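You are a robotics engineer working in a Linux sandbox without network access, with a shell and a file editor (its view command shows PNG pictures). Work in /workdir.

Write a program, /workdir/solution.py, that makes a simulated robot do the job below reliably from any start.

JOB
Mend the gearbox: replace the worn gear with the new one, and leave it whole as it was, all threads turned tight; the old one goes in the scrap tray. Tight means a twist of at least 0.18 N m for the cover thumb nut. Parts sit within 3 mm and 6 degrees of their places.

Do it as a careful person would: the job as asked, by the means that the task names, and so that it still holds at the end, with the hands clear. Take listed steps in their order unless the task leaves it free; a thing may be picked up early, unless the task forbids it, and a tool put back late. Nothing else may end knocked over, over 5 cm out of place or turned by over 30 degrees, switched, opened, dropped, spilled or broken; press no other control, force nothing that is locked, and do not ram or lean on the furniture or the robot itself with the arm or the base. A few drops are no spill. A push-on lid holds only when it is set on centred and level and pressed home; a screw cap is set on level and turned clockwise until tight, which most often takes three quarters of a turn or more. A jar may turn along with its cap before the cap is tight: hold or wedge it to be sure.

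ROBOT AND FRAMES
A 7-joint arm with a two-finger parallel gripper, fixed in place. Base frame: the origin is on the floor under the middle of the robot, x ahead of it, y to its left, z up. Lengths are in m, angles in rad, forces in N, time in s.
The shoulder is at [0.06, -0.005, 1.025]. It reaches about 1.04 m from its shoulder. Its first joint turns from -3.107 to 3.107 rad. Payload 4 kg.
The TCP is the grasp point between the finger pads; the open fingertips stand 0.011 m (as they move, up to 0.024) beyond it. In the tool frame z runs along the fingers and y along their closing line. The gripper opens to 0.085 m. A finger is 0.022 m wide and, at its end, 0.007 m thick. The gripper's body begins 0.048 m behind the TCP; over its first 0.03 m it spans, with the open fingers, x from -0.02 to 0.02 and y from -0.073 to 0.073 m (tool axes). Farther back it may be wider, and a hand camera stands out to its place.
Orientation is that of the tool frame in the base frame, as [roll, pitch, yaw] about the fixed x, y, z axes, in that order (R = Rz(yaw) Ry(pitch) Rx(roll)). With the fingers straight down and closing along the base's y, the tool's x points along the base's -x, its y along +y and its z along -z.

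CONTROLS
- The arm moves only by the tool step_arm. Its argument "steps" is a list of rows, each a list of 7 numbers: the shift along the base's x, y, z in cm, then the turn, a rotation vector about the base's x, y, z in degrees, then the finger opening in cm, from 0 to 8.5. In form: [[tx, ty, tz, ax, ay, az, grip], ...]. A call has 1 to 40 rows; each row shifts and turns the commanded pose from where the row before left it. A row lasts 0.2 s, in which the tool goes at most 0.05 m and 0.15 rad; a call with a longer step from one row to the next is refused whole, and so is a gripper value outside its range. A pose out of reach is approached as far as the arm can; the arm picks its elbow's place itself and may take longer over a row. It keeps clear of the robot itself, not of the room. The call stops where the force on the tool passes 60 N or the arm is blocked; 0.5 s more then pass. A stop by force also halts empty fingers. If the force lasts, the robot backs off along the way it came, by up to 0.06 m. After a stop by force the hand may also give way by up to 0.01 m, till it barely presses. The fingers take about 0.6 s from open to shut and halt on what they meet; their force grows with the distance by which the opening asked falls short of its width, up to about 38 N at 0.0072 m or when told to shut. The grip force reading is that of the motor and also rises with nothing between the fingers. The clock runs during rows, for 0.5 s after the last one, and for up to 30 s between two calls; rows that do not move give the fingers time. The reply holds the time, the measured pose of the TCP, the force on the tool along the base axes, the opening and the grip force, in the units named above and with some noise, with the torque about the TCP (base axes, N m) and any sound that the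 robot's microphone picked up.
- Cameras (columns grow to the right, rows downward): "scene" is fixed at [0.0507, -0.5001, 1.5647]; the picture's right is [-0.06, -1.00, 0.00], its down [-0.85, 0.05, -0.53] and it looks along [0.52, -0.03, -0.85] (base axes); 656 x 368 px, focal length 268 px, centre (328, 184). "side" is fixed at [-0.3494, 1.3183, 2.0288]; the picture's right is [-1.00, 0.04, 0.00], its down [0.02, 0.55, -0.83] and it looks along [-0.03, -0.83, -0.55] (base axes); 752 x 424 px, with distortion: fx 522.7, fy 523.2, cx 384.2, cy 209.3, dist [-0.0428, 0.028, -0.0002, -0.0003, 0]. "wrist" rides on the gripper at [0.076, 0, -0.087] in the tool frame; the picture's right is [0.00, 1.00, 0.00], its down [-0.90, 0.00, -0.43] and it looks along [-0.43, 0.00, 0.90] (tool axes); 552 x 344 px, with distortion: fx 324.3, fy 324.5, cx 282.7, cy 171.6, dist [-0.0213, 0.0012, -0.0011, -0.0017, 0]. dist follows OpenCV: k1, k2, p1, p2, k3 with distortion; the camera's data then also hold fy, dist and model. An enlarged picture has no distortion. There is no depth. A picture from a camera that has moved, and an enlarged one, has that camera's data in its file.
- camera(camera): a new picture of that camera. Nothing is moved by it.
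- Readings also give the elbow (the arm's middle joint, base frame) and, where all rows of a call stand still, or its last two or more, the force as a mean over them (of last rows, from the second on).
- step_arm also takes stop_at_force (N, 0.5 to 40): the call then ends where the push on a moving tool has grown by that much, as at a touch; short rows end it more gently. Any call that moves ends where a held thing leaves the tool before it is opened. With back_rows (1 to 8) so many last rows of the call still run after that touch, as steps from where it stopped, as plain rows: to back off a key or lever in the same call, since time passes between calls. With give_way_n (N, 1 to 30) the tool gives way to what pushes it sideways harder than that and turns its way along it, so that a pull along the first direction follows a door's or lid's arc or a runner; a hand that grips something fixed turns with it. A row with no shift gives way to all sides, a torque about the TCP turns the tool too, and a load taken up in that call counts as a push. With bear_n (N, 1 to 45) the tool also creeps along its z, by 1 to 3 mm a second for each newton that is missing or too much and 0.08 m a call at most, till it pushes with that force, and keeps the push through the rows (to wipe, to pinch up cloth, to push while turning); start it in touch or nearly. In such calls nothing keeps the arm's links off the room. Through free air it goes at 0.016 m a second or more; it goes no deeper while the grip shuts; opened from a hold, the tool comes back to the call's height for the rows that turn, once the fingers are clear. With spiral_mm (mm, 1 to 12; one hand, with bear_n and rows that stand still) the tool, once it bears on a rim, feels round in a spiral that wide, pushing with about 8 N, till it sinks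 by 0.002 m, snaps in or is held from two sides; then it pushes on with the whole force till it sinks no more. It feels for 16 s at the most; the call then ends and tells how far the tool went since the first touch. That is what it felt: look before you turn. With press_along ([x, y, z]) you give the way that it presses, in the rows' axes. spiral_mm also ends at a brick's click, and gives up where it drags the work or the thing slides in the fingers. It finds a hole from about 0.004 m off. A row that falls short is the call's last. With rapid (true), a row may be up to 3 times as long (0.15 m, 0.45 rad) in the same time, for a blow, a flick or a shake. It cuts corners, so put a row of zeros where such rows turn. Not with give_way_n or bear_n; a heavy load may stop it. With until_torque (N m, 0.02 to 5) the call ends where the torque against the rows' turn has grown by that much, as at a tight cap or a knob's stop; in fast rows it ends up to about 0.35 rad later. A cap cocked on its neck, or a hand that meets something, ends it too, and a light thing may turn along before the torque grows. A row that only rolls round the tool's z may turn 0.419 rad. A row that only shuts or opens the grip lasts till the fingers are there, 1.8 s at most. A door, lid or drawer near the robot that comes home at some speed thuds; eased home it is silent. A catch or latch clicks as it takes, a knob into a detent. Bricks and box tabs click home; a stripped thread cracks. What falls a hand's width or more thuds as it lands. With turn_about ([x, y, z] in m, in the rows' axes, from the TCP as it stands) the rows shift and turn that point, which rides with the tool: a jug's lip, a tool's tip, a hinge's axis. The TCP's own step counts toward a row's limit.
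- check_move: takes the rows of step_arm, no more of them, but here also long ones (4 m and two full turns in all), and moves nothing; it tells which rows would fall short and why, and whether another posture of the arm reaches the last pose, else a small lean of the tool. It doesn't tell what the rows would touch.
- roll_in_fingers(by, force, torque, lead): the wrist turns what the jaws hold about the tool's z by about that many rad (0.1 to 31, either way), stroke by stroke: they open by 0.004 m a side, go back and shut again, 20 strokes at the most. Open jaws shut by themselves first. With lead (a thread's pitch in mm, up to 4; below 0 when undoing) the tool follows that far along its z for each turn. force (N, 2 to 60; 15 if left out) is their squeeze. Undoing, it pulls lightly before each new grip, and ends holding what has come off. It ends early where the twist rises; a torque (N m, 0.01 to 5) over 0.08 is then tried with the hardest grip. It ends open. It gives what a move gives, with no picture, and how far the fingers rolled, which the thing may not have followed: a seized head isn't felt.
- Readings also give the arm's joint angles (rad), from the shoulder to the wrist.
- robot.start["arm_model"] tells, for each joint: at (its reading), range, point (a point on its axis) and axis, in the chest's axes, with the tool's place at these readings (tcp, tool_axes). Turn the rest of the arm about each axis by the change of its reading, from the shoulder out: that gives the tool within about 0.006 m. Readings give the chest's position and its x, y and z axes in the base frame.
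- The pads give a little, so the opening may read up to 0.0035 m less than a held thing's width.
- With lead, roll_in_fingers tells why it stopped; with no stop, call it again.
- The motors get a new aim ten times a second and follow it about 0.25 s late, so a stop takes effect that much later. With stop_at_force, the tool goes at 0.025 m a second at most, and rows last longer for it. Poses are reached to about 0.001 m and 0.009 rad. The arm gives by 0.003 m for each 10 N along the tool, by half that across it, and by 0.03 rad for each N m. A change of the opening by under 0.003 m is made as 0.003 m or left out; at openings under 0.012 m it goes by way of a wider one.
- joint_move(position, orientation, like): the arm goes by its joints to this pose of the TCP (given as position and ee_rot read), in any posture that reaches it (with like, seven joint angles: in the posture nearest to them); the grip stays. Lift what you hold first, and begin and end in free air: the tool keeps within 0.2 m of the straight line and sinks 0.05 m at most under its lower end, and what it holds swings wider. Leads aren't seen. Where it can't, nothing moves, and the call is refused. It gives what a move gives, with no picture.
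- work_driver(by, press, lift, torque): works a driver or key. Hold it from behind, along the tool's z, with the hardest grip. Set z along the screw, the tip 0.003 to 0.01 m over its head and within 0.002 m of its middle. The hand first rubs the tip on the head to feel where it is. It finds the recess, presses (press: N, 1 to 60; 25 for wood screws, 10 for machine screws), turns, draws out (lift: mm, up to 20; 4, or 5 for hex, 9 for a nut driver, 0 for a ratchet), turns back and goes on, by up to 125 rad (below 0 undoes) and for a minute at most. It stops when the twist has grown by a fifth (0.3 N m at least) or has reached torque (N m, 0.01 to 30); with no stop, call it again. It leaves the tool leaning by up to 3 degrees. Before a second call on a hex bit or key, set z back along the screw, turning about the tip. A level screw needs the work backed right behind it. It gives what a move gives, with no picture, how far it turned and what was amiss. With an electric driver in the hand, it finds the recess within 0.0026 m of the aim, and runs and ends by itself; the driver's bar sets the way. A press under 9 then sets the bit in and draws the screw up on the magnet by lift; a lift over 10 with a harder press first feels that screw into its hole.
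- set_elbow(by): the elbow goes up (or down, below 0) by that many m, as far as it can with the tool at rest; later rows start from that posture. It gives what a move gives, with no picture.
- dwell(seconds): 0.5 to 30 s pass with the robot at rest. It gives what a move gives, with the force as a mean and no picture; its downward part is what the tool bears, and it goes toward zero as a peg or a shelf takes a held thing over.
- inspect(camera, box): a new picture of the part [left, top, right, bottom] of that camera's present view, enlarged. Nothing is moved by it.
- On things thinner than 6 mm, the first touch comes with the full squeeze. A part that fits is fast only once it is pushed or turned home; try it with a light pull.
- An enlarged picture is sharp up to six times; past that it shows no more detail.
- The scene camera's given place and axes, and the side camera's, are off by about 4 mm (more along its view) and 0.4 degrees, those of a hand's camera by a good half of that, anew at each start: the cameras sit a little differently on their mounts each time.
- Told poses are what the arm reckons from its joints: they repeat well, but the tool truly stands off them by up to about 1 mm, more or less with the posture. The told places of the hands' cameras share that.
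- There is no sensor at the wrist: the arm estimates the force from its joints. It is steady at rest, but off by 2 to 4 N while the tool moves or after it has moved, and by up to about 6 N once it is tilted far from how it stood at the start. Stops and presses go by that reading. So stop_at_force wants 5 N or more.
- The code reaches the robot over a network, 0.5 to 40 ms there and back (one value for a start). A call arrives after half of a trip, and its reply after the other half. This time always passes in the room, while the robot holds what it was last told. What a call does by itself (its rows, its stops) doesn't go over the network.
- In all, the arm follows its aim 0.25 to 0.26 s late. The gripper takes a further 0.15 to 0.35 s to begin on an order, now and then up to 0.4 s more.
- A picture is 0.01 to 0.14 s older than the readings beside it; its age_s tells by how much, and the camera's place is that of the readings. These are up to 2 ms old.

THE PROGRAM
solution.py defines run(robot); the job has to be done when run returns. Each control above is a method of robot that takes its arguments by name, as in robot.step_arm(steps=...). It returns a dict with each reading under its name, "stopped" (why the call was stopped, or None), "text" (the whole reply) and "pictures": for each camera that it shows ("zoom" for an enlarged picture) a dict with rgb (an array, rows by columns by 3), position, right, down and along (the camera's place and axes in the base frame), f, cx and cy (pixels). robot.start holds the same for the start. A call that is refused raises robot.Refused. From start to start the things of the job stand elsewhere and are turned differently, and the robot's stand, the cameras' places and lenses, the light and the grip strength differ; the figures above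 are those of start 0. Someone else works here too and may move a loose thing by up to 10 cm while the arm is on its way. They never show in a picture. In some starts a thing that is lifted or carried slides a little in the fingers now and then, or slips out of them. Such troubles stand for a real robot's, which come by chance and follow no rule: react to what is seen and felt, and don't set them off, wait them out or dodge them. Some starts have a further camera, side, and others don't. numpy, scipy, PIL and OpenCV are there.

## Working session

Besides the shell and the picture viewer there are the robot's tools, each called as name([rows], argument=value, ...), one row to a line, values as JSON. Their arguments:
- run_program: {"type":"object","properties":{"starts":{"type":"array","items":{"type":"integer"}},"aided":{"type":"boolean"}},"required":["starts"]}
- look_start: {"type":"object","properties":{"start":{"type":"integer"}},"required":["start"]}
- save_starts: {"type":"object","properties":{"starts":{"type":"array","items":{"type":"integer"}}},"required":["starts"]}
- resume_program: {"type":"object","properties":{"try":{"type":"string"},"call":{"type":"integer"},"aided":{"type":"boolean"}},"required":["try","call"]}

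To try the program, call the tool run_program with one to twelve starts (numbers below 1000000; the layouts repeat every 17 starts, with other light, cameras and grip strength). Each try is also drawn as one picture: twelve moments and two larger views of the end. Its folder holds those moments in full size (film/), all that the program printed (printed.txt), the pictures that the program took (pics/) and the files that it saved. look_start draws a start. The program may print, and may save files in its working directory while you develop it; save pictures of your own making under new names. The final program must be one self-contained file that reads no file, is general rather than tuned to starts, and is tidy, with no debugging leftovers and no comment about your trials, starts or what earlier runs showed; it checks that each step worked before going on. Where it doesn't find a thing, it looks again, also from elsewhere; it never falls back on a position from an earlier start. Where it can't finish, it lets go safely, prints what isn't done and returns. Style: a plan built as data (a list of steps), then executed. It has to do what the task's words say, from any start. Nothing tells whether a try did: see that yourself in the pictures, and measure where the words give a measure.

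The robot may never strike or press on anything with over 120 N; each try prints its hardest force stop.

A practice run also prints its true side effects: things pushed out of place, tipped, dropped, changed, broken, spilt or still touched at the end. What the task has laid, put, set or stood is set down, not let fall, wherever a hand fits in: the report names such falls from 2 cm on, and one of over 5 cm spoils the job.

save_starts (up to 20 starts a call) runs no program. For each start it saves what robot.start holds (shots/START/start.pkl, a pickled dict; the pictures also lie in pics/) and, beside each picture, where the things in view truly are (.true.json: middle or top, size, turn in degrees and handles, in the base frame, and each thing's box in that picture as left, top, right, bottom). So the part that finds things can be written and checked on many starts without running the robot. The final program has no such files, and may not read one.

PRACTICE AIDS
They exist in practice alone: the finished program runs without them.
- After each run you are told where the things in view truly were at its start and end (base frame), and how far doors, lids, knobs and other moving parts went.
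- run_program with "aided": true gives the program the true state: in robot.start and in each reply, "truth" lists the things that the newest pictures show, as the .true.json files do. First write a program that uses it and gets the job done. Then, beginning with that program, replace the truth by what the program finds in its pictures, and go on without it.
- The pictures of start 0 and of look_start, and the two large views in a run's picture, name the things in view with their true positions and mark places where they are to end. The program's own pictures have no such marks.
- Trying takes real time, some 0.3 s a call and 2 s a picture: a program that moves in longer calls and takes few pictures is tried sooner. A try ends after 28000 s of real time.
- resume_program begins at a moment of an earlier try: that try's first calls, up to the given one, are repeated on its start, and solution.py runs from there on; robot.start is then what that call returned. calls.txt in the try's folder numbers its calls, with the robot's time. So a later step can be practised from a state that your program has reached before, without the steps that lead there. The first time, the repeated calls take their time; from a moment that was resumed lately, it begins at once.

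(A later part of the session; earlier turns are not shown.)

```bash
cd /workdir; cat src/g_plan.py dev/hooks.py
```

```text
# ---------------------------------------------------------------- choosing grips and places

SPARE = 14                                  # how much wider than a part the fingers come down
RELIEF_CELL = 2.0


@dataclass(frozen=True)
class Grip:
    tool: np.ndarray                        # in the part's frame
    width: float

    @property
    def opening(self):
        return min(self.width + SPARE, 85)


@dataclass(frozen=True)
class Places:
    """Poses to which a part may be brought, with a cost for each."""
    poses: np.ndarray
    costs: np.ndarray
    kind: str                               # 'seat', 'scrap tray', 'table' or 'on its side'


@lru_cache(None)
def hand_points(opening):
    """Points over the fingers, and points over the rest of the hand."""
    def points(boxes, step):
        for low, high in boxes:
            inside = grid(*(np.linspace(a, b, math.ceil((b - a) / step) + 1) for a, b in zip(low, high)))
            yield inside[(np.isclose(inside, low) | np.isclose(inside, high)).any(1)]

    boxes = hand_boxes(opening)
    return np.vstack([*points(boxes[[0, 1, 3, 4]], 5.6)]), np.vstack([*points(boxes[[2, 5, 6, 7, 8]], 19)])


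class Planner:
    """Chooses how to take a part and where to put it, for a hand that comes from above."""

    def __init__(self, world, part):
        self.world, self.arm, self.part = world, world.arm, part
        size = (round(2 * EXTENT / RELIEF_CELL) + 1,) * 2
        heights = cv2.resize(300 * world.blocked.astype(np.float32), size, interpolation=cv2.INTER_NEAREST)
        self.add(heights, world.standing(part))
        bare = cv2.resize(world.bare, size, interpolation=cv2.INTER_NEAREST) & (self.grown(heights, 4) < 1)
        self.room = RELIEF_CELL * cv2.distanceTransform(bare, cv2.DIST_L2, 5)
        self.relief_without = {margin: self.grown(heights, margin) for margin in (2, 6, 12, 24)}
        self.add(heights, [part] if part is not world.held else [])
        self.relief = {margin: self.grown(heights, margin) for margin in (2, 6, 12, 24)}

    # -- the relief: how high things stand over each cell of the table

    def cells(self, points):
        index = np.round((points[..., :2] - self.world.map_middle[:2] + EXTENT) / RELIEF_CELL)
        index = index.clip(0, 2 * EXTENT / RELIEF_CELL).astype(int)
        return index[..., 0], index[..., 1]

    def add(self, heights, things):
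        for thing in things:
            points = apply(thing.pose, thing.skin)
            np.maximum.at(heights, self.cells(points), points[:, 2] - self.world.table)

    @staticmethod
    def grown(heights, margin):
        return cv2.dilate(heights, cv2.getStructuringElement(cv2.MORPH_ELLIPSE, (margin + 1,) * 2))

    def crowding(self, tools, opening, relief):
        """For tool poses, a cost for how close the hand comes to other things; infinite if it may touch them."""
        costs = np.zeros(len(tools))
        for points, near, wide, gap in zip(hand_points(round(opening)), (2, 12), (6, 24), (1, 5)):
            points = points @ tools[:, :3, :3].transpose(0, 2, 1) + tools[:, None, :3, 3]
            cells, heights = self.cells(points), points[..., 2] - self.world.table - gap
            costs += np.where((heights < relief[near][cells]).any(1), np.inf, 8 * (heights < relief[wide][cells]).any(1))
        return costs

    def strain(self, tools, on_pin):
        """For tool poses, a cost for how awkward they are; infinite if the arm or the part's pin forbids them."""
        twist, bend, span = self.arm.posture(tools)
        lean = angle_between(-tools[..., :3, 2], UP)
        short = self.arm.shortfall(shift(z=self.part.tip if on_pin else 10) @ tools)
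        most = 61 if not on_pin else 20 if self.part.thread is None else 0.5
        possible = (abs(twist) <= TWIST) & (20 < bend) & (bend < 112) & (span > 330) & (lean <= most)
        return np.where(possible & (short <= (self.part.slop if on_pin else 1.5)),
                        0.6 * lean + 0.03 * abs(twist) + 3 * short, np.inf)

    # -- the options

    def grips(self):
        """The ways to take the part as it lies, each with its cost; cheapest first."""
        part, found = self.part, []
        up = part.pose[2, :3]
        for rank, hold in enumerate(part.holds):
            sides = (0, 180) if not hold.round else range(0, 360, 15) if abs(up[2]) > 0.95 else bearing(up) + np.r_[0, 180]
            options = grid(sides, np.arange(-180, 180, 7.5), (6, 3.5, 1))
            tools = np.array([pose(hold.centre) @ FLIP] * len(options))
            tools[:, :3, :3] = Rotation.from_euler('ZY', options[:, :2], degrees=True).as_matrix() @ FLIP[:3, :3]
            tools[:, :3, 3] += tools[:, :3, 2] * (options[:, 2:] - fingertip(hold.width))
            placed = part.pose @ tools
            costs = 40 * rank + 4 * (6 - options[:, 2]) + self.strain(placed, self.world.on_pin(part))
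            costs[abs(placed[:, 2, 1]) > 0.35] = np.inf
            open_ = np.isfinite(costs)
            costs[open_] += self.crowding(placed[open_], min(hold.width + SPARE, 85), self.relief)
            costs += 0.03 * abs(self.arm.posture(placed)[0] - self.arm.twist)
            found += [(cost, Grip(tool, hold.width)) for cost, tool in zip(costs, tools) if cost < np.inf]
        return sorted(found, key=first)

    def seats(self):
        period = self.part.period
        yaws = np.arange(0, 360, 15 if not period else max(period, 90))
        return Places(np.array([self.world.seat_of(self.part) @ spin(yaw) for yaw in yaws]),
                      25.0 * (yaws * period > 0), 'seat')

    def scrap(self):
        floor = apply(self.world.things['scrap tray'].pose, TRAY_FLOOR * UP)
        rests = [rest for rest in (UPRIGHT, *self.part.rests) if rest != ON_SIDE]
        poses = [self.part.resting(spin(yaw) @ pose(turn=rest), floor) for rest in rests for yaw in range(0, 360, 15)]
        return Places(np.array(poses), np.zeros(len(poses)), 'scrap tray')

    def parking(self, turns, kind):
        """Bare spots beside the churn where the part, in one of the turns, has room around it."""
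        churn = self.world.churn.pose[:3, 3]
        spots = churn + grid(np.arange(-390, 391, 15), np.arange(-390, 391, 15), [0.0])
        outward = (spots - churn) @ heading(bearing(churn - self.arm.shoulder))
        remote = 0.12 * abs(np.linalg.norm(spots - churn, axis=1) - 170) + 0.08 * abs(outward)
        poses, costs = [], []
        for turn in turns:
            place = self.part.resting(turn, np.zeros(3))
            outline = apply(place, self.part.skin[::1 + len(self.part.skin) // 150])
            room = self.room[self.cells(spots[:, None] + outline)].min(1)
            cost = remote + 0.7 * np.maximum(36 - room, 0)
            for k in np.argsort(cost + 1000 * (room < 14))[:min(60, (room >= 14).sum())]:
                poses.append(pose(spots[k]) @ place)
                costs.append(cost[k])
        return Places(np.reshape(poses, (-1, 4, 4)), np.array(costs), kind)

    def destinations(self, goal):
        """The places at the goal, then those on the table from where the part can be taken in a better way."""
        if goal != 'table':
            yield self.seats() if goal == 'seat' else self.scrap()
        if self.world.held or goal == 'table' or tilt_of(self.part.pose) > 4 or self.world.on_churn(self.part):
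            yield self.parking([spin(yaw_of(self.world.churn.pose) + yaw) for yaw in range(0, 360, 30)], 'table')
        across = bearing(self.world.churn.pose[:3, 3] - self.arm.shoulder) + 90
        for rest in self.part.rests[:1]:
            lying = pose(turn=rest)
            yield self.parking([spin(across + yaw - bearing(lying[:3, 2])) @ lying for yaw in (0, 180)], 'on its side')

    # -- the choice

    def best_place(self, grip, places, twist):
        """The cheapest of the places for a grip, coming from a twist: its cost and pose."""
        tools = places.poses @ grip.tool
        twists = self.arm.posture(tools)[0]
        costs = places.costs + self.strain(tools, places.kind == 'seat') + 0.05 * abs(twists - twist)
        if places.kind == 'seat' and self.part.thread is not None:
            costs[twists < TWIST - 20] = np.inf
        best = np.argsort(costs)[:min(120, np.isfinite(costs).sum())]
        if not len(best):
            return np.inf, None
        costs = costs[best] + self.crowding(tools[best], grip.width + 8, self.relief_without)
        return costs.min(), places.poses[best[costs.argmin()]]

    def grip_for(self, goal):
        """The grip with which the part gets to its goal, or else nearer to that."""
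        grips = self.grips()
        for places in self.destinations(goal):
            options = []
            for cost, grip in grips:
                if options and (len(options) > 20 or cost > min(options, key=first)[0] - places.costs.min()):
                    break
                more = self.best_place(grip, places, self.arm.posture(self.part.pose @ grip.tool)[0])[0]
                if more < np.inf:
                    options.append((cost + more, grip))
            if options:
                return min(options, key=first)[1]
        raise Trouble('there is no way to take it')

    def place_for(self, goal):
        """The pose to which the held part is brought next, and the kind of that place."""
        grip = Grip(inv(self.world.in_hand), self.arm.opening)
        for places in self.destinations(goal):
            cost, place = self.best_place(grip, places, self.arm.twist)
            if cost < np.inf:
                return place, places.kind
        raise Trouble('there is no place to put it')




# ================= DEV HOOKS =================
import pickle as _pk, time as _time, traceback as _tb
np.set_printoptions(suppress=True, precision=1, linewidth=200)
_T = []
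_S = {'clock': 0, 'n': 0, 'm': None, 'truth': None, 'pic': 0}
def _say(*a): _T.append(f"{_S['n']:4d} {_S['clock']:6.1f} " + ' '.join(str(x) for x in a))
def _loc(p): return apply(inv(_S['m'].world.churn.pose), p) if _S['m'] else p
def _desc(T):
    o = inv(_S['m'].world.churn.pose) @ T
    return f'{o[:3, 3]} yaw {yaw_of(o):.1f} tilt {tilt_of(o):.1f}'
class _Tap:
    def __init__(s, robot): s.robot, s.start, s.Refused, s.log = robot, robot.start, robot.Refused, []
    def __getattr__(s, name):
        def call(**kw):
            try: r = getattr(s.robot, name)(**kw)
            except s.Refused as e:
                _say('REFUSED', name, e, kw); s.log.append((name, kw, str(e))); raise
            _S['n'] += 1; _S['clock'] = r.get('clock', _S['clock'])
            slim = dict(r); slim['pictures'] = {c: {k: v for k, v in p.items() if k != 'rgb'} for c, p in (r.get('pictures') or {}).items()}
            s.log.append((name, kw, slim))
            if 'truth' in r: _S['truth'] = r['truth']
            if name == 'step_arm':
                err = (np.array(r['position'])*1000 - _S['m'].arm.aim[:3, 3]) if _S['m'] else 0
                _say('   step', len(kw['steps']), {k: v for k, v in kw.items() if k != 'steps'} or '', _loc(np.array(r['position'])*1000), 'err', err, 'F', r['contact_force'], 'o', round(r['opening']*1000, 1), 'q7', round(math.degrees(r['joint angles'][-1])), (r['stopped'] or '')[:90], *[v for k, v in r.items() if 'sound' in k or 'hear' in k])
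            return r
        return call
_NAMES = {'cap': 'cap', 'crank': 'red churn', 'collar': 'collar', 'cover': 'gear cover', 'pinion': 'pinion', 'green gear': 'green', 'worn gear': 'worn', 'new gear': 'new gear', 'left thumb nut': 'nut', 'front thumb nut': 'nut', 'churn': 'cream churn', 'scrap tray': 'scrap'}
def _vs(thing, T):
    t = _S['truth']
    if t is None or T is None or thing.name not in _NAMES: return ''
    t = t['things'] if isinstance(t, dict) else t
    mid = apply(T, thing.middle)
    c = [(np.array(x.get('centre', x.get('top')))*1000, x) for x in t if _NAMES[thing.name] in x['name']]
    if not c: return ''
    p, x = min(c, key=lambda q: norm(q[0] - mid))
    return f"| est-true {(mid - p) @ _S['m'].world.churn.pose[:3, :3]} dyaw {wrap(yaw_of(T) - x['yaw'], thing.period or 1):.1f} true tilt {x.get('tilt')}"
def _wrap(cls, name, after=None, before=False):
    old = getattr(cls, name)
    def new(self, *a, **k):
        names = [x.name if isinstance(x, Thing) else x for x in a if isinstance(x, (Thing, str, int, float))]
        if before: _say(name, *names)
        t0 = _time.process_time()
        try: r = old(self, *a, **k)
        except Trouble as e:
            if before: _say(name, 'TROUBLE', e)
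            raise
        if after: _say(' ', name, *names, after(self, r, *a), f'({_time.process_time() - t0:.1f}s)')
        return r
    setattr(cls, name, new)
_M = []
_fit = fit
def fit(*a, **k):
    r = _fit(*a, **k); _M.append(round(r[1], 2)); return r
def _ms():
    out = _M[-8:]; _M.clear(); return out
_wrap(World, 'see', lambda w, r, t, *a: f'{r} {_ms()} {_desc(t.pose)} {_vs(t, t.pose)}')
_wrap(World, 'identify', lambda w, r, t, p: f'{r} {_ms()} {_desc(t.pose if r else p)} {_vs(t, t.pose if r else p)}')
_wrap(World, 'search', lambda w, r, v, t: f'{r} {_ms()}')
_wrap(World, 'see_held', lambda w, r: f'{r} {_ms()} {w.held.name} in hand {w.in_hand[:3, 3]} lean {lean_of(inv(w.in_hand))} {_vs(w.held, w.arm.tool @ w.in_hand)}')
_wrap(World, 'see_pinion', lambda w, r: f'{_ms()} {_desc(w.pinion.pose)} {_vs(w.pinion, w.pinion.pose)}')
_wrap(World, 'fit_churn', lambda w, r, *a: f'{r} {_ms()} {w.churn.pose[:3, 3]} yaw {yaw_of(w.churn.pose):.2f} {_vs(w.churn, w.churn.pose)}')
_wrap(World, 'calibrate', lambda w, r, *a: f'{w.mount_error[:3, 3]} {turn_of(w.mount_error)*10}/10 {w.churn.pose[:3, 3]} {_vs(w.churn, w.churn.pose)}')
_wrap(World, 'find_crank', lambda w, r, *a: f'{max(_M)} {_ms() and ""} {_desc(w.crank.pose)}')
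_wrap(Planner, 'grip_for', lambda p, r, *a: f'{r.tool[:3, 3]} lean {lean_of(r.tool)} width {r.width}')
_wrap(Planner, 'place_for', lambda p, r, *a: f'{r[1]} {_desc(r[0])}')
_wrap(Arm, 'lower', lambda a, r, *x: f'height {r:.1f}')
for _n in 'bring grasp lift unscrew screw_on insert turn_home press_cap release back_off find true_up check locate_churn'.split(): _wrap(Mechanic, _n, before=True)
_init = Mechanic.__init__
def _new_init(self, robot): _init(self, robot); _S['m'] = self
Mechanic.__init__ = _new_init
_run = run
def run(robot):
    tap = _Tap(robot)
    try: _run(tap)
    except Exception: print(_tb.format_exc()[-1500:])
    finally:
        open('trace.txt', 'w').write('\n'.join(_T) + '\n')
        start = dict(robot.start)
        _pk.dump((start, tap.log), open('log.pkl', 'wb'))
```

```bash
cd /workdir; cat src/h_job.py
```

```text
# ---------------------------------------------------------------- doing the job

LOOK = 45                                   # how far over a grip the hand stands to look at a part
TRIES = 9


class Mechanic:
    """The steps of the job. Each looks before it moves, and again to see that it has worked."""

    def __init__(self, robot):
        self.arm = Arm(robot)
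        self.world = World(robot, self.arm)
        self.last_seen = {}

    # -- getting about

    def travel(self, target):
        """Go over everything to a pose; over the churn, stay above its tallest part."""
        arm, world = self.arm, self.world
        points = np.vstack([grid(*box.T) for box in hand_boxes(round(arm.opening))])
        if world.held:
            points = np.vstack([points, apply(world.in_hand, world.held.corners)])
        hang = max(-(points @ tool[2, :3]).min() for tool in (arm.aim, target, arm.facing(target[:3, 3])))
        cruise = max(apply(thing.pose, thing.corners)[:, 2].max() for thing in world.standing()) + 14 + hang
        for tool in arm.aim, target:
            arm.to(shift(z=max(cruise - tool[2, 3], 0)) @ tool).wait(1)
        if not world.over_churn(target[:3, 3]):
            arm.to(target, 130)
        arm.arrive()

    def overlook(self, point, height=None):
        """Look straight down on a point of the table from high above."""
        height = max(point[2] + 300, height or 0)
        self.arm.rise(max(height - self.arm.aim[2, 3], 0))
        self.arm.to(self.arm.facing(np.r_[point[:2], height], lean=20)).arrive()
        return self.world.look()

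    def around_churn(self):
        """Points from over which the whole table shows."""
        churn = self.world.churn.pose[:3, 3]
        outward = heading(bearing(churn - self.arm.shoulder))
        across = np.cross(UP, outward)
        return [churn + side * across - back * outward for side, back in ((0, 30), (200, 60), (-200, 60), (0, 170))]

    # -- finding things

    def locate_churn(self):
        arm, world = self.arm, self.world
        start = arm.aim[:3, 3]

        def hints():
            if world.bare is not None:
                yield world.churn.pose[:3, 3]
            for turn in 0, 40, -40, 80, -80:
                if turn:
                    point = arm.shoulder + 500 * heading(bearing(start - arm.shoulder) + turn)
                    yield world.find_lid(self.overlook(np.r_[point[:2], start[2] - 300]))
                for camera in 'scene', 'side':
                    if camera in world.lenses:
                        yield world.find_lid(world.look(camera=camera))

        if not any(foot is not None and world.find_churn(self.overlook(foot, start[2])) for foot in hints()):
            raise Trouble('the churn is not to be seen')

    def follow_churn(self):
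        if not self.world.fit_churn([self.world.look()]):
            self.locate_churn()
            raise Trouble('the churn has moved')

    def find(self, thing):
        """Search for a thing where it was last seen, then all over the table."""
        world = self.world
        points = self.around_churn()
        if thing in self.last_seen:
            points.insert(0, np.r_[self.last_seen[thing][:2], world.table])
        for point in points + [point + 70 * heading(45) for point in points]:
            view = self.overlook(point)
            if world.over_churn(point + 200 * UP) and not world.fit_churn([view]):
                self.locate_churn()
            elif world.search(view, thing):
                return
        raise Trouble(f'the {thing.name} is not to be found')

    def lose(self, thing):
        if thing.pose is not None:
            self.last_seen[thing] = apply(thing.pose, thing.middle)
        thing.pose = None

    def survey(self):
        """Find the churn, how the hand camera truly sits, the trays, the new gear and the bare table."""
        arm, world = self.arm, self.world
        self.locate_churn()
        views = []
        for twist in 0, -90, 90:
            arm.to(arm.facing(apply(world.churn.pose, 248 * UP), twist))
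            arm.grip = 40
            arm.arrive()
            views.append(world.look())
        world.calibrate(views, world.look(apply(arm.tool, corners_of(pad_faces(arm.opening)))))
        world.find_crank(views)
        arm.grip, views = 85, []
        wanted = [world.things[name] for name in ('scrap tray', 'spares tray', 'new gear')]
        for point in self.around_churn()[:3]:
            views.append(self.overlook(point))
            world.map_table(views)
            for thing in wanted:
                if thing.pose is None and len(views) > 1:
                    world.search(views[-1], thing)
        for thing in wanted[::2]:
            if thing.pose is None:
                self.find(thing)

    # -- taking a part

    def grasp(self, part, goal):
        arm, world = self.arm, self.world
        for _ in range(3):
            if part.pose is None:
                self.find(part)
            grip, expected = Planner(world, part).grip_for(goal), part.pose
            arm.grip = grip.opening
            self.travel(shift(z=LOOK) @ expected @ grip.tool)
            if world.on_churn(part):
                self.follow_churn()
            if not world.see(part) and not world.search(world.look(), part):
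                self.lose(part)
            elif is_near(expected @ grip.tool, part.pose @ grip.tool):
                break
        else:
            raise Trouble('it does not stay where it is seen')
        target = part.pose @ grip.tool
        arm.to(shift(z=LOOK - 5) @ target, 25).to(target, 25).go(stop_at_force=8)
        if arm.tool[2, 3] > target[2, 3] + 2.5:
            raise Trouble('the fingers met something')
        arm.jaws(0).go()
        if abs(arm.opening - grip.width) > 4:
            raise Trouble('the fingers missed it')
        world.held, world.in_hand = part, pose((inv(arm.tool) @ target)[:3, 3] * (1, 0, 1)) @ inv(grip.tool)

    def lift(self, height, most=12):
        if self.arm.rise(height, 25).go(stop_at_force=most):
            raise Trouble('it does not come free')
        self.check_grip()

    def check_grip(self):
        if self.arm.opening < min(hold.width for hold in self.world.held.holds) - 5:
            raise Trouble('it has slipped out of the fingers')

    def take(self, part, goal):
        self.grasp(part, goal)
        if not self.world.on_pin(part):
            return self.lift(10)
        if part.thread is not None:
            self.unscrew(part)
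        self.lift(part.tip + 4, 40 if part.name == 'cap' else 12)

    # -- nuts

    def turn_nut(self, nut, angle):
        """Turn the held nut along its thread, counter-clockwise if positive."""
        rise = PITCH * angle / 360
        self.arm.circle(nut.pose[:3, 3], angle, rise).go()
        self.check_grip()
        nut.pose, nut.thread = shift(z=rise) @ nut.pose, nut.thread - angle

    def regrip(self, nut, twist):
        """Let go of the nut, swing the hand round to a twist and take it again."""
        arm, hold = self.arm, nut.holds[0]
        point = apply(nut.pose, hold.centre) + (fingertip(hold.width) - 6) * UP
        arm.jaws(hold.width + 7).to(arm.facing(point + 8 * UP, arm.twist)).circle(point, twist - arm.twist)
        arm.rise(-8, 25).wait(1).jaws(0)
        self.world.in_hand = inv(arm.aim) @ nut.pose

    def unscrew(self, nut):
        nut.thread = max(nut.thread, 300)
        self.turn_nut(nut, TWIST - self.arm.twist)
        while nut.thread > -130:
            self.regrip(nut, -TWIST)
            self.turn_nut(nut, min(2 * TWIST, nut.thread + 135))
        nut.thread = 0

    def screw_on(self, nut):
        """Turn the nut down until it stops and the fingers, at their hardest, ride up on its flats."""
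        arm = self.arm
        nut.thread = 0
        self.turn_nut(nut, -TWIST - arm.twist)
        while nut.thread < THREAD + 500:
            self.regrip(nut, TWIST)
            self.turn_nut(nut, -np.clip(THREAD - 150 - nut.thread, 0, 2 * TWIST))
            narrowest = arm.opening
            while arm.twist > 14 - TWIST:
                self.turn_nut(nut, -15)
                narrowest = min(narrowest, arm.opening)
                if arm.opening > narrowest + 0.7:
                    nut.thread = THREAD
                    return
        raise Trouble('it does not get tight')

    # -- putting a part down

    def carry(self, part, goal):
        """Bring the held part over the next place on its way to the goal; gives that pose and its kind."""
        world = self.world
        for _ in range(4):
            place, kind = Planner(world, part).place_for(goal)
            expected = place @ inv(world.in_hand)
            self.travel(shift(z=part.tip + 12 if kind == 'seat' else 28) @ expected)
            self.check_grip()
            carrier = world.things['scrap tray'] if kind == 'scrap tray' else world.churn
            before = carrier.pose
            if kind == 'seat':
                self.follow_churn()
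            elif kind == 'scrap tray' and not world.see(carrier, 12):
                self.lose(carrier)
                self.find(carrier)
            if not world.see_held():
                raise Trouble('it is not to be seen in the fingers')
            place = carrier.pose @ inv(before) @ place
            if is_near(expected, place @ inv(world.in_hand), 1 if kind == 'seat' and part.thread is not None else 8):
                return place, kind
        raise Trouble('it does not hold still in the fingers')

    def insert(self, part, seat):
        """Lower the held part onto its pin, feeling for the hole and for the gaps between teeth."""
        arm, world = self.arm, self.world
        target = seat @ inv(world.in_hand)
        arm.to(shift(z=max(arm.aim[2, 3] - target[2, 3] - 5, part.tip + 5)) @ target, 25).go(stop_at_force=10)
        height = arm.lower(target, part.mouth + 3)
        for turn in 7.5, -15, 22.5, -30, 0:
            if height < part.bite + 2.2:
                return
            if not turn or part.thread is not None:
                break
            if 0 < part.period < 360 and height < 11:
                arm.rise(2, 25).circle(seat[:3, 3], turn).go()
                height = arm.lower(shift(z=target[2, 3] - arm.aim[2, 3]) @ arm.aim, height + 2)
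            elif abs(turn) < 20:
                arm.wait(2).go(bear_n=8, spiral_mm=3, press_along=[0, 0, -1])
                height = arm.tool[2, 3] - target[2, 3]
        raise Trouble('it does not go down on its pin')

    def turn_home(self, part):
        """Turn the held part on its pin until it points as it did at first."""
        arm, home = self.arm, self.world.home(part)
        off = wrap(yaw_of(arm.tool @ self.world.in_hand) - yaw_of(home), max(part.period, 90))
        if abs(off) > 1.5:
            arm.rise(0.5).circle(home[:3, 3], -off).go()

    def press_cap(self):
        arm = self.arm
        for force in 26, 34, 45:
            arm.wait(8).go(bear_n=force)
            snapped = 'snap' in arm.told
            arm.rise(GIVE * force, 25).go()
            if snapped:
                return
        raise Trouble('it does not snap on')

    def release(self, part, place):
        """Let go of the part, and look whether it stays in its place."""
        arm, world = self.arm, self.world
        world.held, part.pose = None, place
        arm.jaws(arm.opening + 8).rise(10, 50).rise(LOOK - 10, 100).arrive()
        if world.on_churn(part):
            self.follow_churn()
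        if not world.see(part):
            raise Trouble('it is not where it was put')

    def put(self, part, goal):
        """Put the held part down at the goal, or on the way there. Gives the kind of the place."""
        arm, world = self.arm, self.world
        place, kind = self.carry(part, goal)
        if kind != 'seat':
            height = arm.lower(place @ inv(world.in_hand), 5)
            if height > 6:
                world.avoid(place[:3, 3], part.radius + 30)
                raise Trouble('something lies in its way')
            self.release(part, place)
            return kind if kind != 'table' or tilt_of(part.pose) < 10 else 'on its side'
        self.insert(part, place)
        if part.thread is not None:
            part.pose = shift(z=part.bite) @ place
            self.screw_on(part)
        elif part.name == 'cap':
            self.press_cap()
        elif part.period and part.name != 'cover':
            self.turn_home(part)
        self.release(part, upright(world.home(part)[:3, 3], yaw_of(arm.tool @ world.in_hand)))
        if not world.seated(part):
            raise Trouble('it does not sit in its place')
        if part.name in ('cover', 'collar'):
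            world.see_pinion()
        return kind

    def back_off(self, part):
        """After trouble: lift the part clear if it is still held and comes freely, or else let go of it."""
        arm, world = self.arm, self.world
        if world.held:
            with suppress(Trouble):
                self.check_grip()
                return self.lift(part.tip + 8)
            world.held, part.pose = None, arm.tool @ world.in_hand
        self.lose(part)
        arm.jaws(max(arm.opening + 8, arm.grip)).rise(LOOK, 50).go()

    def bring(self, name, goal):
        """Bring a part to its goal ('table', 'scrap tray' or 'seat'), from wherever it is or gets to."""
        part, setbacks = self.world.things[name], 0
        for _ in range(TRIES):
            try:
                if not self.world.held:
                    setbacks = 0
                    self.take(part, goal)
                if self.put(part, goal if setbacks < 2 else 'table') == goal:
                    return
            except Trouble as trouble:
                print(f'{part.name}: {trouble}')
                setbacks += 1
                self.back_off(part)
        raise Trouble(f'the {part.name} did not get there in {TRIES} tries')

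    # -- the end

    def true_up(self):
        """Turn the crank back to where it pointed, should it have swung aside."""
        world, crank = self.world, self.world.crank
        for _ in range(3):
            if not world.see(crank):
                raise Trouble('the crank is not to be seen')
            if abs(yaw_of(inv(world.home(crank)) @ crank.pose)) < 2.5:
                return
            self.grasp(crank, 'seat')
            self.turn_home(crank)
            self.release(crank, world.home(crank) @ SAGGING)
        raise Trouble('the crank does not point as it did')

    def check(self):
        """Look whether all that shows of the gearbox is in its place and the worn gear is in the scrap tray."""
        arm, world = self.arm, self.world
        arm.grip = 85
        self.travel(arm.facing(apply(world.churn.pose, 260 * UP)))
        self.follow_churn()
        parts = [world.things[name] for name in ('cover', 'left nut', 'front nut', 'crank', 'cap')]
        amiss = [part.name for part in parts if not (world.see(part) and world.seated(part))]
        if amiss:
            raise Trouble(f'not in place: {", ".join(amiss)}')

    def retire(self):
        """Set down or let go of whatever is held, and take the hand away."""
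        arm, world = self.arm, self.world
        if world.held:
            with suppress(Trouble):
                self.put(world.held, 'table')
        with suppress(Trouble):
            if world.held:
                arm.lower(shift(z=world.table - arm.aim[2, 3]) @ arm.aim, 5)
            arm.jaws(arm.opening + 8).rise(max(world.table + 330 - arm.aim[2, 3], 0), 100).go()


def is_near(a, b, angle=8.0):
    return norm(a[:3, 3] - b[:3, 3]) < 8 and norm(lean_of(a) - lean_of(b)) < angle and norm(turn_of(inv(a) @ b)) < 15


# ---------------------------------------------------------------- the plan

PLAN = [
    ('look the work over', Mechanic.survey),
    ('pull off the cap', Mechanic.bring, 'cap', 'table'),
    ('lift off the crank', Mechanic.bring, 'crank', 'table'),
    ('lift off the collar', Mechanic.bring, 'collar', 'table'),
    ('unscrew the front thumb nut', Mechanic.bring, 'front nut', 'table'),
    ('unscrew the left thumb nut', Mechanic.bring, 'left nut', 'table'),
    ('lift off the cover', Mechanic.bring, 'cover', 'table'),
    ('take out the pinion', Mechanic.bring, 'pinion', 'table'),
    ('take out the green gear', Mechanic.bring, 'green gear', 'table'),
    ('lay the worn gear in the scrap tray', Mechanic.bring, 'worn gear', 'scrap tray'),
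    ('fit the new gear', Mechanic.bring, 'new gear', 'seat'),
    ('fit the green gear', Mechanic.bring, 'green gear', 'seat'),
    ('fit the pinion', Mechanic.bring, 'pinion', 'seat'),
    ('fit the cover', Mechanic.bring, 'cover', 'seat'),
    ('screw the left thumb nut tight', Mechanic.bring, 'left nut', 'seat'),
    ('screw the front thumb nut tight', Mechanic.bring, 'front nut', 'seat'),
    ('fit the collar', Mechanic.bring, 'collar', 'seat'),
    ('fit the crank', Mechanic.bring, 'crank', 'seat'),
    ('press on the cap', Mechanic.bring, 'cap', 'seat'),
    ('true up the crank', Mechanic.true_up),
    ('check the gearbox', Mechanic.check),
]


def run(robot):
    mechanic = Mechanic(robot)
    for number, (words, action, *arguments) in enumerate(PLAN):
        try:
            action(mechanic, *arguments)
        except Trouble as trouble:
            print(f'Stopped: {trouble}. Not done: {"; ".join(step[0] for step in PLAN[number:])}.')
            break
        print(f'Done: {words}')
    mechanic.retire()
```

run_program(starts=[0,5,16,14,10,7], aided=true)

```text
start 0: the program ran to its end; ended at 80 s after 46 calls; force stops 0; side effects: none; picture: runs/020_start0/film.png
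truly, at the start (base frame, m): ice cream churn middle [0.46, -0.477, 0.827], turned -135.0 degrees; new gear middle [0.595, -0.229, 0.764], turned -134.0 degrees; green double gear middle [0.424, -0.512, 0.877], turned -135.0 degrees; brass drive pinion middle [0.464, -0.522, 0.897], turned -135.0 degrees; clear gear cover middle [0.455, -0.476, 0.907], turned -135.0 degrees; orange spacer collar middle [0.464, -0.521, 0.907], turned -135.0 degrees; red churn crank middle [0.488, -0.497, 0.934], turned -135.0 degrees; cover thumb nut middle [0.495, -0.424, 0.909], turned -135.0 degrees; cover thumb nut middle [0.397, -0.462, 0.909], turned -135.0 degrees; black crank cap middle [0.464, -0.521, 0.933], turned -135.0 degrees; worn gear middle [0.46, -0.477, 0.874], turned -135.0 degrees; icream scrap top [0.199, -0.637, 0.752], turned -142.0 degrees; blue spares tray middle [0.602, -0.236, 0.756], turned -134.0 degrees
truly, at the end (base frame, m): ice cream churn middle [0.46, -0.477, 0.827], turned -135.0 degrees; new gear middle [0.595, -0.229, 0.764], turned -134.0 degrees; green double gear middle [0.424, -0.512, 0.877], turned -135.0 degrees; brass drive pinion middle [0.463, -0.522, 0.897], turned -134.0 degrees; clear gear cover middle [0.455, -0.476, 0.907], turned -135.0 degrees; orange spacer collar middle [0.463, -0.522, 0.907], turned -134.0 degrees; red churn crank middle [0.294, -0.527, 0.769], turned -105.0 degrees; cover thumb nut middle [0.495, -0.424, 0.909], turned -135.0 degrees; cover thumb nut middle [0.397, -0.462, 0.909], turned -135.0 degrees; black crank cap middle [0.34, -0.597, 0.756], turned -165.0 degrees; worn gear middle [0.46, -0.477, 0.874], turned -135.0 degrees; icream scrap top [0.199, -0.637, 0.752], turned -142.0 degrees;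 scrap tray middle [0.199, -0.637, 0.756], turned -142.0 degrees
Done: look the work over
Done: pull off the cap
Done: lift off the crank

start 5: the program ran to its end; ended at 84 s after 48 calls; force stops 0; side effects: none; picture: runs/020_start5/film.png
truly, at the start (base frame, m): ice cream churn middle [0.53, -0.477, 0.827], turned -135.0 degrees; new gear middle [0.661, -0.219, 0.764], turned -133.0 degrees; green double gear middle [0.495, -0.512, 0.877], turned -135.0 degrees; brass drive pinion middle [0.534, -0.522, 0.897], turned -135.0 degrees; clear gear cover middle [0.525, -0.476, 0.907], turned -135.0 degrees; orange spacer collar middle [0.535, -0.521, 0.907], turned -135.0 degrees; red churn crank middle [0.559, -0.497, 0.934], turned -135.0 degrees; cover thumb nut middle [0.566, -0.424, 0.909], turned -135.0 degrees; cover thumb nut middle [0.468, -0.462, 0.909], turned -135.0 degrees; black crank cap middle [0.535, -0.521, 0.933], turned -135.0 degrees; worn gear middle [0.53, -0.477, 0.874], turned -135.0 degrees; icream scrap top [0.272, -0.64, 0.752], turned -139.0 degrees
truly, at the end (base frame, m): ice cream churn middle [0.53, -0.477, 0.827], turned -135.0 degrees; new gear middle [0.661, -0.219, 0.764], turned -133.0 degrees; green double gear middle [0.495, -0.512, 0.877], turned -135.0 degrees; brass drive pinion middle [0.534, -0.523, 0.897], turned -134.0 degrees; clear gear cover middle [0.525, -0.476, 0.907], turned -135.0 degrees; orange spacer collar middle [0.534, -0.522, 0.907], turned -135.0 degrees; red churn crank middle [0.655, -0.356, 0.769], turned -14.0 degrees; cover thumb nut middle [0.566, -0.424, 0.909], turned -135.0 degrees; cover thumb nut middle [0.468, -0.462, 0.909], turned -135.0 degrees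; black crank cap middle [0.397, -0.597, 0.756], turned -165.0 degrees; worn gear middle [0.53, -0.477, 0.874], turned -135.0 degrees; icream scrap top [0.272, -0.64, 0.752], turned -139.0 degrees; blue spares tray middle [0.669, -0.226, 0.756], turned -133.0 degrees; churn leaflet middle [0.728, -0.674, 0.881], turned -135.0 degrees
Done: look the work over
Done: pull off the cap
Done: lift off the crank

start 16: the program ran to its end; ended at 88 s after 47 calls; force stops 0; side effects: none; picture: runs/020_start16/film.png
truly, at the start (base frame, m): ice cream churn middle [0.495, -0.441, 0.827], turned -135.0 degrees; new gear middle [0.63, -0.204, 0.764], turned -129.0 degrees; green double gear middle [0.46, -0.477, 0.877], turned -135.0 degrees; brass drive pinion middle [0.499, -0.486, 0.897], turned -135.0 degrees; clear gear cover middle [0.49, -0.44, 0.907], turned -135.0 degrees; orange spacer collar middle [0.499, -0.486, 0.907], turned -135.0 degrees; red churn crank middle [0.523, -0.462, 0.934], turned -135.0 degrees; cover thumb nut middle [0.53, -0.389, 0.909], turned -135.0 degrees; cover thumb nut middle [0.433, -0.427, 0.909], turned -135.0 degrees; black crank cap middle [0.5, -0.486, 0.933], turned -135.0 degrees; worn gear middle [0.495, -0.441, 0.874], turned -135.0 degrees; icream scrap top [0.209, -0.603, 0.752], turned -139.0 degrees
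truly, at the end (base frame, m): ice cream churn middle [0.495, -0.441, 0.827], turned -135.0 degrees; new gear middle [0.63, -0.204, 0.764], turned -129.0 degrees; green double gear middle [0.46, -0.477, 0.877], turned -135.0 degrees; brass drive pinion middle [0.498, -0.487, 0.897], turned -136.0 degrees; clear gear cover middle [0.49, -0.44, 0.907], turned -135.0 degrees; orange spacer collar middle [0.499, -0.487, 0.907], turned -135.0 degrees; red churn crank middle [0.328, -0.494, 0.769], turned -105.0 degrees; cover thumb nut middle [0.53, -0.389, 0.909], turned -135.0 degrees; cover thumb nut middle [0.433, -0.427, 0.909], turned -135.0 degrees; black crank cap middle [0.375, -0.562, 0.756], turned -166.0 degrees; worn gear middle [0.495, -0.441, 0.874], turned -135.0 degrees; icream scrap top [0.209, -0.603, 0.752], turned -139.0 degrees; scrap tray middle [0.209, -0.603, 0.756], turned -139.0 degrees
Done: look the work over
Done: pull off the cap
Done: lift off the crank

start 14: the program ran to its end; ended at 83 s after 46 calls; force stops 0; side effects: none; picture: runs/020_start14/film.png
truly, at the start (base frame, m): ice cream churn middle [0.389, -0.547, 0.827], turned -135.0 degrees; new gear middle [0.555, -0.261, 0.764], turned -144.0 degrees; green double gear middle [0.354, -0.583, 0.877], turned -135.0 degrees; brass drive pinion middle [0.393, -0.592, 0.897], turned -135.0 degrees; clear gear cover middle [0.384, -0.547, 0.907], turned -135.0 degrees; orange spacer collar middle [0.393, -0.592, 0.907], turned -135.0 degrees; red churn crank middle [0.417, -0.568, 0.934], turned -135.0 degrees; cover thumb nut middle [0.424, -0.495, 0.909], turned -135.0 degrees; cover thumb nut middle [0.327, -0.533, 0.909], turned -135.0 degrees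; black crank cap middle [0.394, -0.592, 0.933], turned -135.0 degrees; worn gear middle [0.389, -0.547, 0.874], turned -135.0 degrees; icream scrap top [0.119, -0.707, 0.752], turned -109.0 degrees
truly, at the end (base frame, m): ice cream churn middle [0.389, -0.547, 0.827], turned -135.0 degrees; new gear middle [0.555, -0.261, 0.764], turned -144.0 degrees; green double gear middle [0.354, -0.583, 0.877], turned -135.0 degrees; brass drive pinion middle [0.392, -0.593, 0.897], turned -136.0 degrees; clear gear cover middle [0.384, -0.547, 0.907], turned -135.0 degrees; orange spacer collar middle [0.393, -0.593, 0.907], turned -135.0 degrees; red churn crank middle [0.24, -0.636, 0.769], turned 136.0 degrees; cover thumb nut middle [0.424, -0.495, 0.909], turned -135.0 degrees; cover thumb nut middle [0.327, -0.533, 0.909], turned -135.0 degrees; black crank cap middle [0.539, -0.457, 0.756], turned -105.0 degrees; worn gear middle [0.389, -0.547, 0.874], turned -135.0 degrees; icream scrap top [0.119, -0.707, 0.752], turned -109.0 degrees; scrap tray middle [0.119, -0.707, 0.756], turned -109.0 degrees
Done: look the work over
Done: pull off the cap
Done: lift off the crank

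start 10: the program ran to its end; ended at 101 s after 57 calls; force stops 0; side effects: none; picture: runs/020_start10/film.png
truly, at the start (base frame, m): ice cream churn middle [0.46, -0.335, 0.827], turned -135.0 degrees; new gear middle [0.631, -0.048, 0.764], turned -134.0 degrees; green double gear middle [0.424, -0.37, 0.877], turned -135.0 degrees; brass drive pinion middle [0.463, -0.38, 0.897], turned -135.0 degrees; clear gear cover middle [0.455, -0.334, 0.907], turned -135.0 degrees; orange spacer collar middle [0.464, -0.38, 0.907], turned -135.0 degrees; red churn crank middle [0.488, -0.356, 0.934], turned -135.0 degrees; cover thumb nut middle [0.495, -0.283, 0.909], turned -135.0 degrees; cover thumb nut middle [0.397, -0.321, 0.909], turned -135.0 degrees; black crank cap middle [0.464, -0.38, 0.933], turned -135.0 degrees; worn gear middle [0.46, -0.335, 0.874], turned -135.0 degrees; icream scrap top [0.166, -0.509, 0.752], turned -149.0 degrees
truly, at the end (base frame, m): ice cream churn middle [0.46, -0.335, 0.827], turned -135.0 degrees; new gear middle [0.631, -0.048, 0.764], turned -134.0 degrees; green double gear middle [0.424, -0.371, 0.877], turned -140.0 degrees; brass drive pinion middle [0.463, -0.381, 0.897], turned -124.0 degrees; clear gear cover middle [0.455, -0.334, 0.907], turned -135.0 degrees; orange spacer collar middle [0.463, -0.38, 0.907], turned -137.0 degrees; red churn crank middle [0.34, -0.485, 0.769], turned -164.0 degrees; cover thumb nut middle [0.495, -0.283, 0.909], turned -135.0 degrees; cover thumb nut middle [0.397, -0.321, 0.909], turned -135.0 degrees; black crank cap middle [0.579, -0.2, 0.756], turned -106.0 degrees; worn gear middle [0.46, -0.335, 0.874], turned -135.0 degrees; icream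 scrap top [0.166, -0.509, 0.752], turned -149.0 degrees; churn leaflet middle [0.658, -0.533, 0.881], turned -135.0 degrees; scrap tray middle [0.166, -0.509, 0.756], turned -149.0 degrees
Done: look the work over
Done: pull off the cap
crank: the fingers missed it
Done: lift off the crank

start 7: the program ran to its end; ended at 80 s after 46 calls; force stops 0; side effects: none; picture: runs/020_start7/film.png
truly, at the start (base frame, m): ice cream churn middle [0.53, -0.406, 0.827], turned -135.0 degrees; new gear middle [0.663, -0.149, 0.764], turned -147.0 degrees; green double gear middle [0.495, -0.441, 0.877], turned -135.0 degrees; brass drive pinion middle [0.534, -0.451, 0.897], turned -135.0 degrees; clear gear cover middle [0.525, -0.405, 0.907], turned -135.0 degrees; orange spacer collar middle [0.535, -0.45, 0.907], turned -135.0 degrees; red churn crank middle [0.559, -0.427, 0.934], turned -135.0 degrees; cover thumb nut middle [0.566, -0.353, 0.909], turned -135.0 degrees; cover thumb nut middle [0.468, -0.392, 0.909], turned -135.0 degrees; black crank cap middle [0.535, -0.45, 0.933], turned -135.0 degrees; worn gear middle [0.53, -0.406, 0.874], turned -135.0 degrees; icream scrap top [0.254, -0.587, 0.752], turned -118.0 degrees
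truly, at the end (base frame, m): ice cream churn middle [0.53, -0.406, 0.827], turned -135.0 degrees; new gear middle [0.663, -0.149, 0.764], turned -147.0 degrees; green double gear middle [0.495, -0.441, 0.877], turned -135.0 degrees; brass drive pinion middle [0.534, -0.452, 0.897], turned -133.0 degrees; clear gear cover middle [0.525, -0.405, 0.907], turned -135.0 degrees; orange spacer collar middle [0.534, -0.452, 0.907], turned -134.0 degrees; red churn crank middle [0.694, -0.286, 0.769], turned -135.0 degrees; cover thumb nut middle [0.566, -0.353, 0.909], turned -135.0 degrees; cover thumb nut middle [0.468, -0.392, 0.909], turned -135.0 degrees; black crank cap middle [0.41, -0.54, 0.756], turned -135.0 degrees; worn gear middle [0.53, -0.406, 0.874], turned -135.0 degrees; icream scrap top [0.254, -0.587, 0.752], turned -118.0 degrees; blue spares tray middle [0.668, -0.157, 0.756], turned -147.0 degrees; churn leaflet middle [0.728, -0.604, 0.881], turned -135.0 degrees
Done: look the work over
Done: pull off the cap
Done: lift off the crank
```

```bash
cd /workdir; cat runs/020_start0/trace.txt | cut -c1-260
```

```text
   0    0.0 locate_churn
   2    4.9    step 19  [ 460.2 -482.8 1095.4] err [-0.4 -0.6  0. ] F [1.3, 0.8, 2.8] o 85.1 q7 6 
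   3    4.9   fit_churn True [0.76, 0.76, 0.4, 0.41, 0.41, 0.43, 0.48, 0.83] [ 461.9 -476.9  749.1] yaw -134.71 | est-true [-1.4  1.3  1.2] dyaw 0.3 true tilt 0 (0.1s)
   4    9.5    step 3  [  0.3  -0.3 247.7] err [-0.4 -0.  -0.3] F [2.0, -0.6, 1.8] o 85.1 q7 5 
   6   12.5    step 12  [ -0.2  -0.3 248.3] err [0.  0.3 0.3] F [2.5, 0.7, 3.1] o 39.7 q7 -79 
   8   17.9    step 24  [  0.2  -0.  248. ] err [-0.1 -0.1  0. ] F [1.9, -0.5, 3.0] o 39.7 q7 89 
  10   17.9   calibrate [-0.1  2.3  0.4] [1.  1.2 1.1]/10 [ 460.6 -475.7  748.8] | est-true [-1.4 -0.5  0.9] dyaw 0.1 true tilt 0 (1.1s)
  10   17.9   find_crank 0.95  [ 28.5  34.5 165.7] yaw 0.1 tilt 2.2 (2.8s)
  11   25.4    step 15  [ -2.9 -29.8 300.3] err [0.3 0.1 0.3] F [0.5, -0.3, 4.0] o 84.8 q7 6 
  13   27.4    step 7  [-205.1  -42.5  299.6] err [ 0.4  0.5 -0.3] F [0.3, 0.2, 3.5] o 84.8 q7 3 
  15   27.4   identify scrap tray False [0.73, 0.66, 0.63, 0.85, 0.87] [-270.6  -66.5    1. ] yaw -178.4 tilt 0.2 | est-true [-569.6    5.     5.8] dyaw 8.7 true tilt None (0.2s)
  16   27.4   identify scrap tray False [0.62, 0.86] [-275.6  -74.6    1. ] yaw -178.6 tilt 0.2 | est-true [-574.5   -3.     5.9] dyaw 8.5 true tilt None (0.2s)
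  16   27.4   search scrap tray False [] (1.4s)
  17   27.4   identify spares tray True [0.73, 0.67, 0.44, 0.83, 0.86] [-270.8  -69.1    0. ] yaw -178.6 tilt 0.0  (0.3s)
  17   27.4   search spares tray True [] (0.8s)
  18   27.4   identify new gear True [0.26, 0.24, 0.37, 0.76, 0.8, 0.21, 0.54, 0.57] [-270.7  -79.     4. ] yaw 142.8 tilt 0.0 | est-true [-1.1 -0.2  0.9] dyaw 0.5 true tilt 0 (0.8s)
  18   27.4   search new gear True [] (1.6s)
  19   34.2    step 11  [194.3 -77.3 300. ] err [-0.3 -0.1  0. ] F [1.7, 1.8, 3.4] o 84.8 q7 10 
  21   34.2   identify scrap tray True [0.67, 0.51, 0.46, 0.67, 0.65] [294.8 -67.1   1.2] yaw 173.3 tilt 0.0 | est-true [-4.1  4.5  2. ] dyaw 0.4 true tilt 0 (0.4s)
  21   34.2   search scrap tray True [] (1.4s)
  21   34.2 grasp cap table
  21   34.2   grip_for table [ 0.   0.  26.9] lean [ 0. -0.  0.] width 21 (0.3s)
  22   39.3    step 9  [ 30.5  35.1 247.8] err [-0.2 -0.5 -0.6] F [2.1, 0.1, 2.6] o 35.2 q7 -32 
  23   39.3   fit_churn True [0.77] [ 460.3 -475.8  748.8] yaw -134.79 | est-true [-1.1 -0.6  0.9] dyaw 0.2 true tilt 0 (0.2s)
  24   39.3   see cap True [0.79, 0.9] [ 28.   34.6 176.2] yaw 0.0 tilt 0.0 | est-true [-1.5  0.1  0.2] dyaw 0.2 true tilt 2 (0.2s)
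  25   42.3    step 10 {'stop_at_force': 8} [ 28.1  34.5 203.2] err [-0.1 -0.   0.1] F [1.9, -1.9, 3.9] o 35.2 q7 -31 
  26   43.4    step 1  [ 28.1  34.5 203.4] err [-0.1 -0.   0.3] F [2.8, -2.0, 4.1] o 20.8 q7 -31 
  26   43.4 lift 28 40
  27   45.1    step 6 {'stop_at_force': 40} [ 28.   34.3 231.6] err [-0.2  0.2  0.5] F [-1.1, -1.9, 3.2] o 20.8 q7 -32  pop
  27   45.1   place_for table table [169.7  -0.6   0. ] yaw -30.0 tilt 0.0 (0.2s)
  28   48.9    step 15  [169.6  -0.3  55.1] err [ 0.3 -0.2 -0.1] F [1.0, -0.3, 4.2] o 20.8 q7 -43 
  29   48.9   see_held True [0.72, 0.81] cap in hand [-0.4  0.1 27.5] lean [-0.5  1.2  0. ] | est-true [-1.8 -0.6  0.6] dyaw 0.0 true tilt 2 (0.2s)
  30   50.7    step 5 {'stop_at_force': 10} [171.1  -0.8  32. ] err [-0.5 -0.1 -0.5] F [-0.6, -2.2, 3.0] o 20.8 q7 -42 
  31   52.8    step 6 {'stop_at_force': 5} [170.9   0.3  26.9] err [ 0.4 -0.7  3.4] F [-0.5, -0.7, 4.1] o 20.8 q7 -41 stopped in row 6: the force on the tool changed by as much as was asked; the commanded pos
  31   52.8   lower 5 height -0.6 (0.0s)
  31   52.8 release cap
  32   54.5    step 4  [170.9   0.   72.1] err [-0.2  0.2  0.2] F [-0.1, -1.3, 2.5] o 28.8 q7 -42 
  33   54.5   see cap True [0.87] [169.8  -0.2  -0.2] yaw -30.0 tilt 0.1 | est-true [-1.  -0.2  0.9] dyaw 0.2 true tilt 0 (0.2s)
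  33   54.5 grasp crank table
  33   54.5   grip_for table [ 0.   0.  25.3] lean [ 0. -0.  0.] width 22 (0.4s)
  34   58.6    step 11  [ 28.2  34.1 245.7] err [-0.8 -0.2  0.1] F [1.5, 0.6, 3.3] o 35.8 q7 -76 
  35   58.6   fit_churn True [0.84] [ 460.6 -476.   748.8] yaw -134.94 | est-true [-1.2 -0.3  0.9] dyaw 0.1 true tilt 0 (0.2s)
  36   58.6   see crank True [0.69, 0.83] [ 26.8  34.2 160.6] yaw 1.0 tilt 0.0 | est-true [-1.1  0.  -0.4] dyaw 0.1 true tilt 7 (1.1s)
  37   63.0    step 12 {'stop_at_force': 8} [ 27.3  33.4 186.1] err [-0.9  0.1  0.2] F [1.6, -0.9, 3.0] o 35.8 q7 -73 
  38   64.1    step 1  [ 27.5  34.  188.6] err [-0.6 -0.4  2.7] F [2.6, -0.5, 5.0] o 22.1 q7 -73 
  38   64.1 lift 22 12
  39   66.4    step 5 {'stop_at_force': 12} [ 25.6  33.7 207.8] err [ 0.5  1.1 -0.1] F [0.2, -0.7, 1.0] o 22.1 q7 -74 
  39   66.4   place_for table table [177.  -68.5   0. ] yaw 30.0 tilt 0.0 (0.3s)
  40   70.3    step 15  [177.3 -69.1  55.5] err [-0.5  0.9 -0.5] F [1.7, 0.1, 2.1] o 22.1 q7 -24 
  41   70.3   see_held True [0.51, 0.79] crank in hand [-3.2  0.1 28.7] lean [ 0.   4.3 -0. ] | est-true [-4.5 -2.4 -3.9] dyaw 0.5 true tilt 7 (0.3s)
  42   72.1    step 5 {'stop_at_force': 10} [180.9 -66.4  33.2] err [ 0.1  0.9 -0.2] F [1.8, -0.8, 2.7] o 22.1 q7 -23 
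  43   73.8    step 6 {'stop_at_force': 5} [181.6 -66.   24.2] err [-0.1  0.1 -0.2] F [0.1, -1.8, 1.2] o 22.1 q7 -22 
  43   73.8   lower 5 height -4.2 (0.0s)
  43   73.8 release crank
  44   75.6    step 4  [182.  -65.7  69.6] err [-0.2 -0.4  0.2] F [1.0, -2.0, 1.8] o 30.4 q7 -23 
  45   75.6   see crank True [0.69, 0.75] [179.4 -66.9  -3.7] yaw 29.9 tilt 0.0 | est-true [-3.1 -1.4 -1.7] dyaw 0.0 true tilt 1 (0.8s)
  46   80.3    step 15  [181.5 -65.6 329.2] err [ 0.2 -0.1 -0.8] F [1.5, -1.6, 3.2] o 38.4 q7 -31 
```

```bash
cd /workdir; sed -n '/bring crank/,$p' runs/020_start10/trace.txt | cut -c1-260
```

```text
(no output)
```

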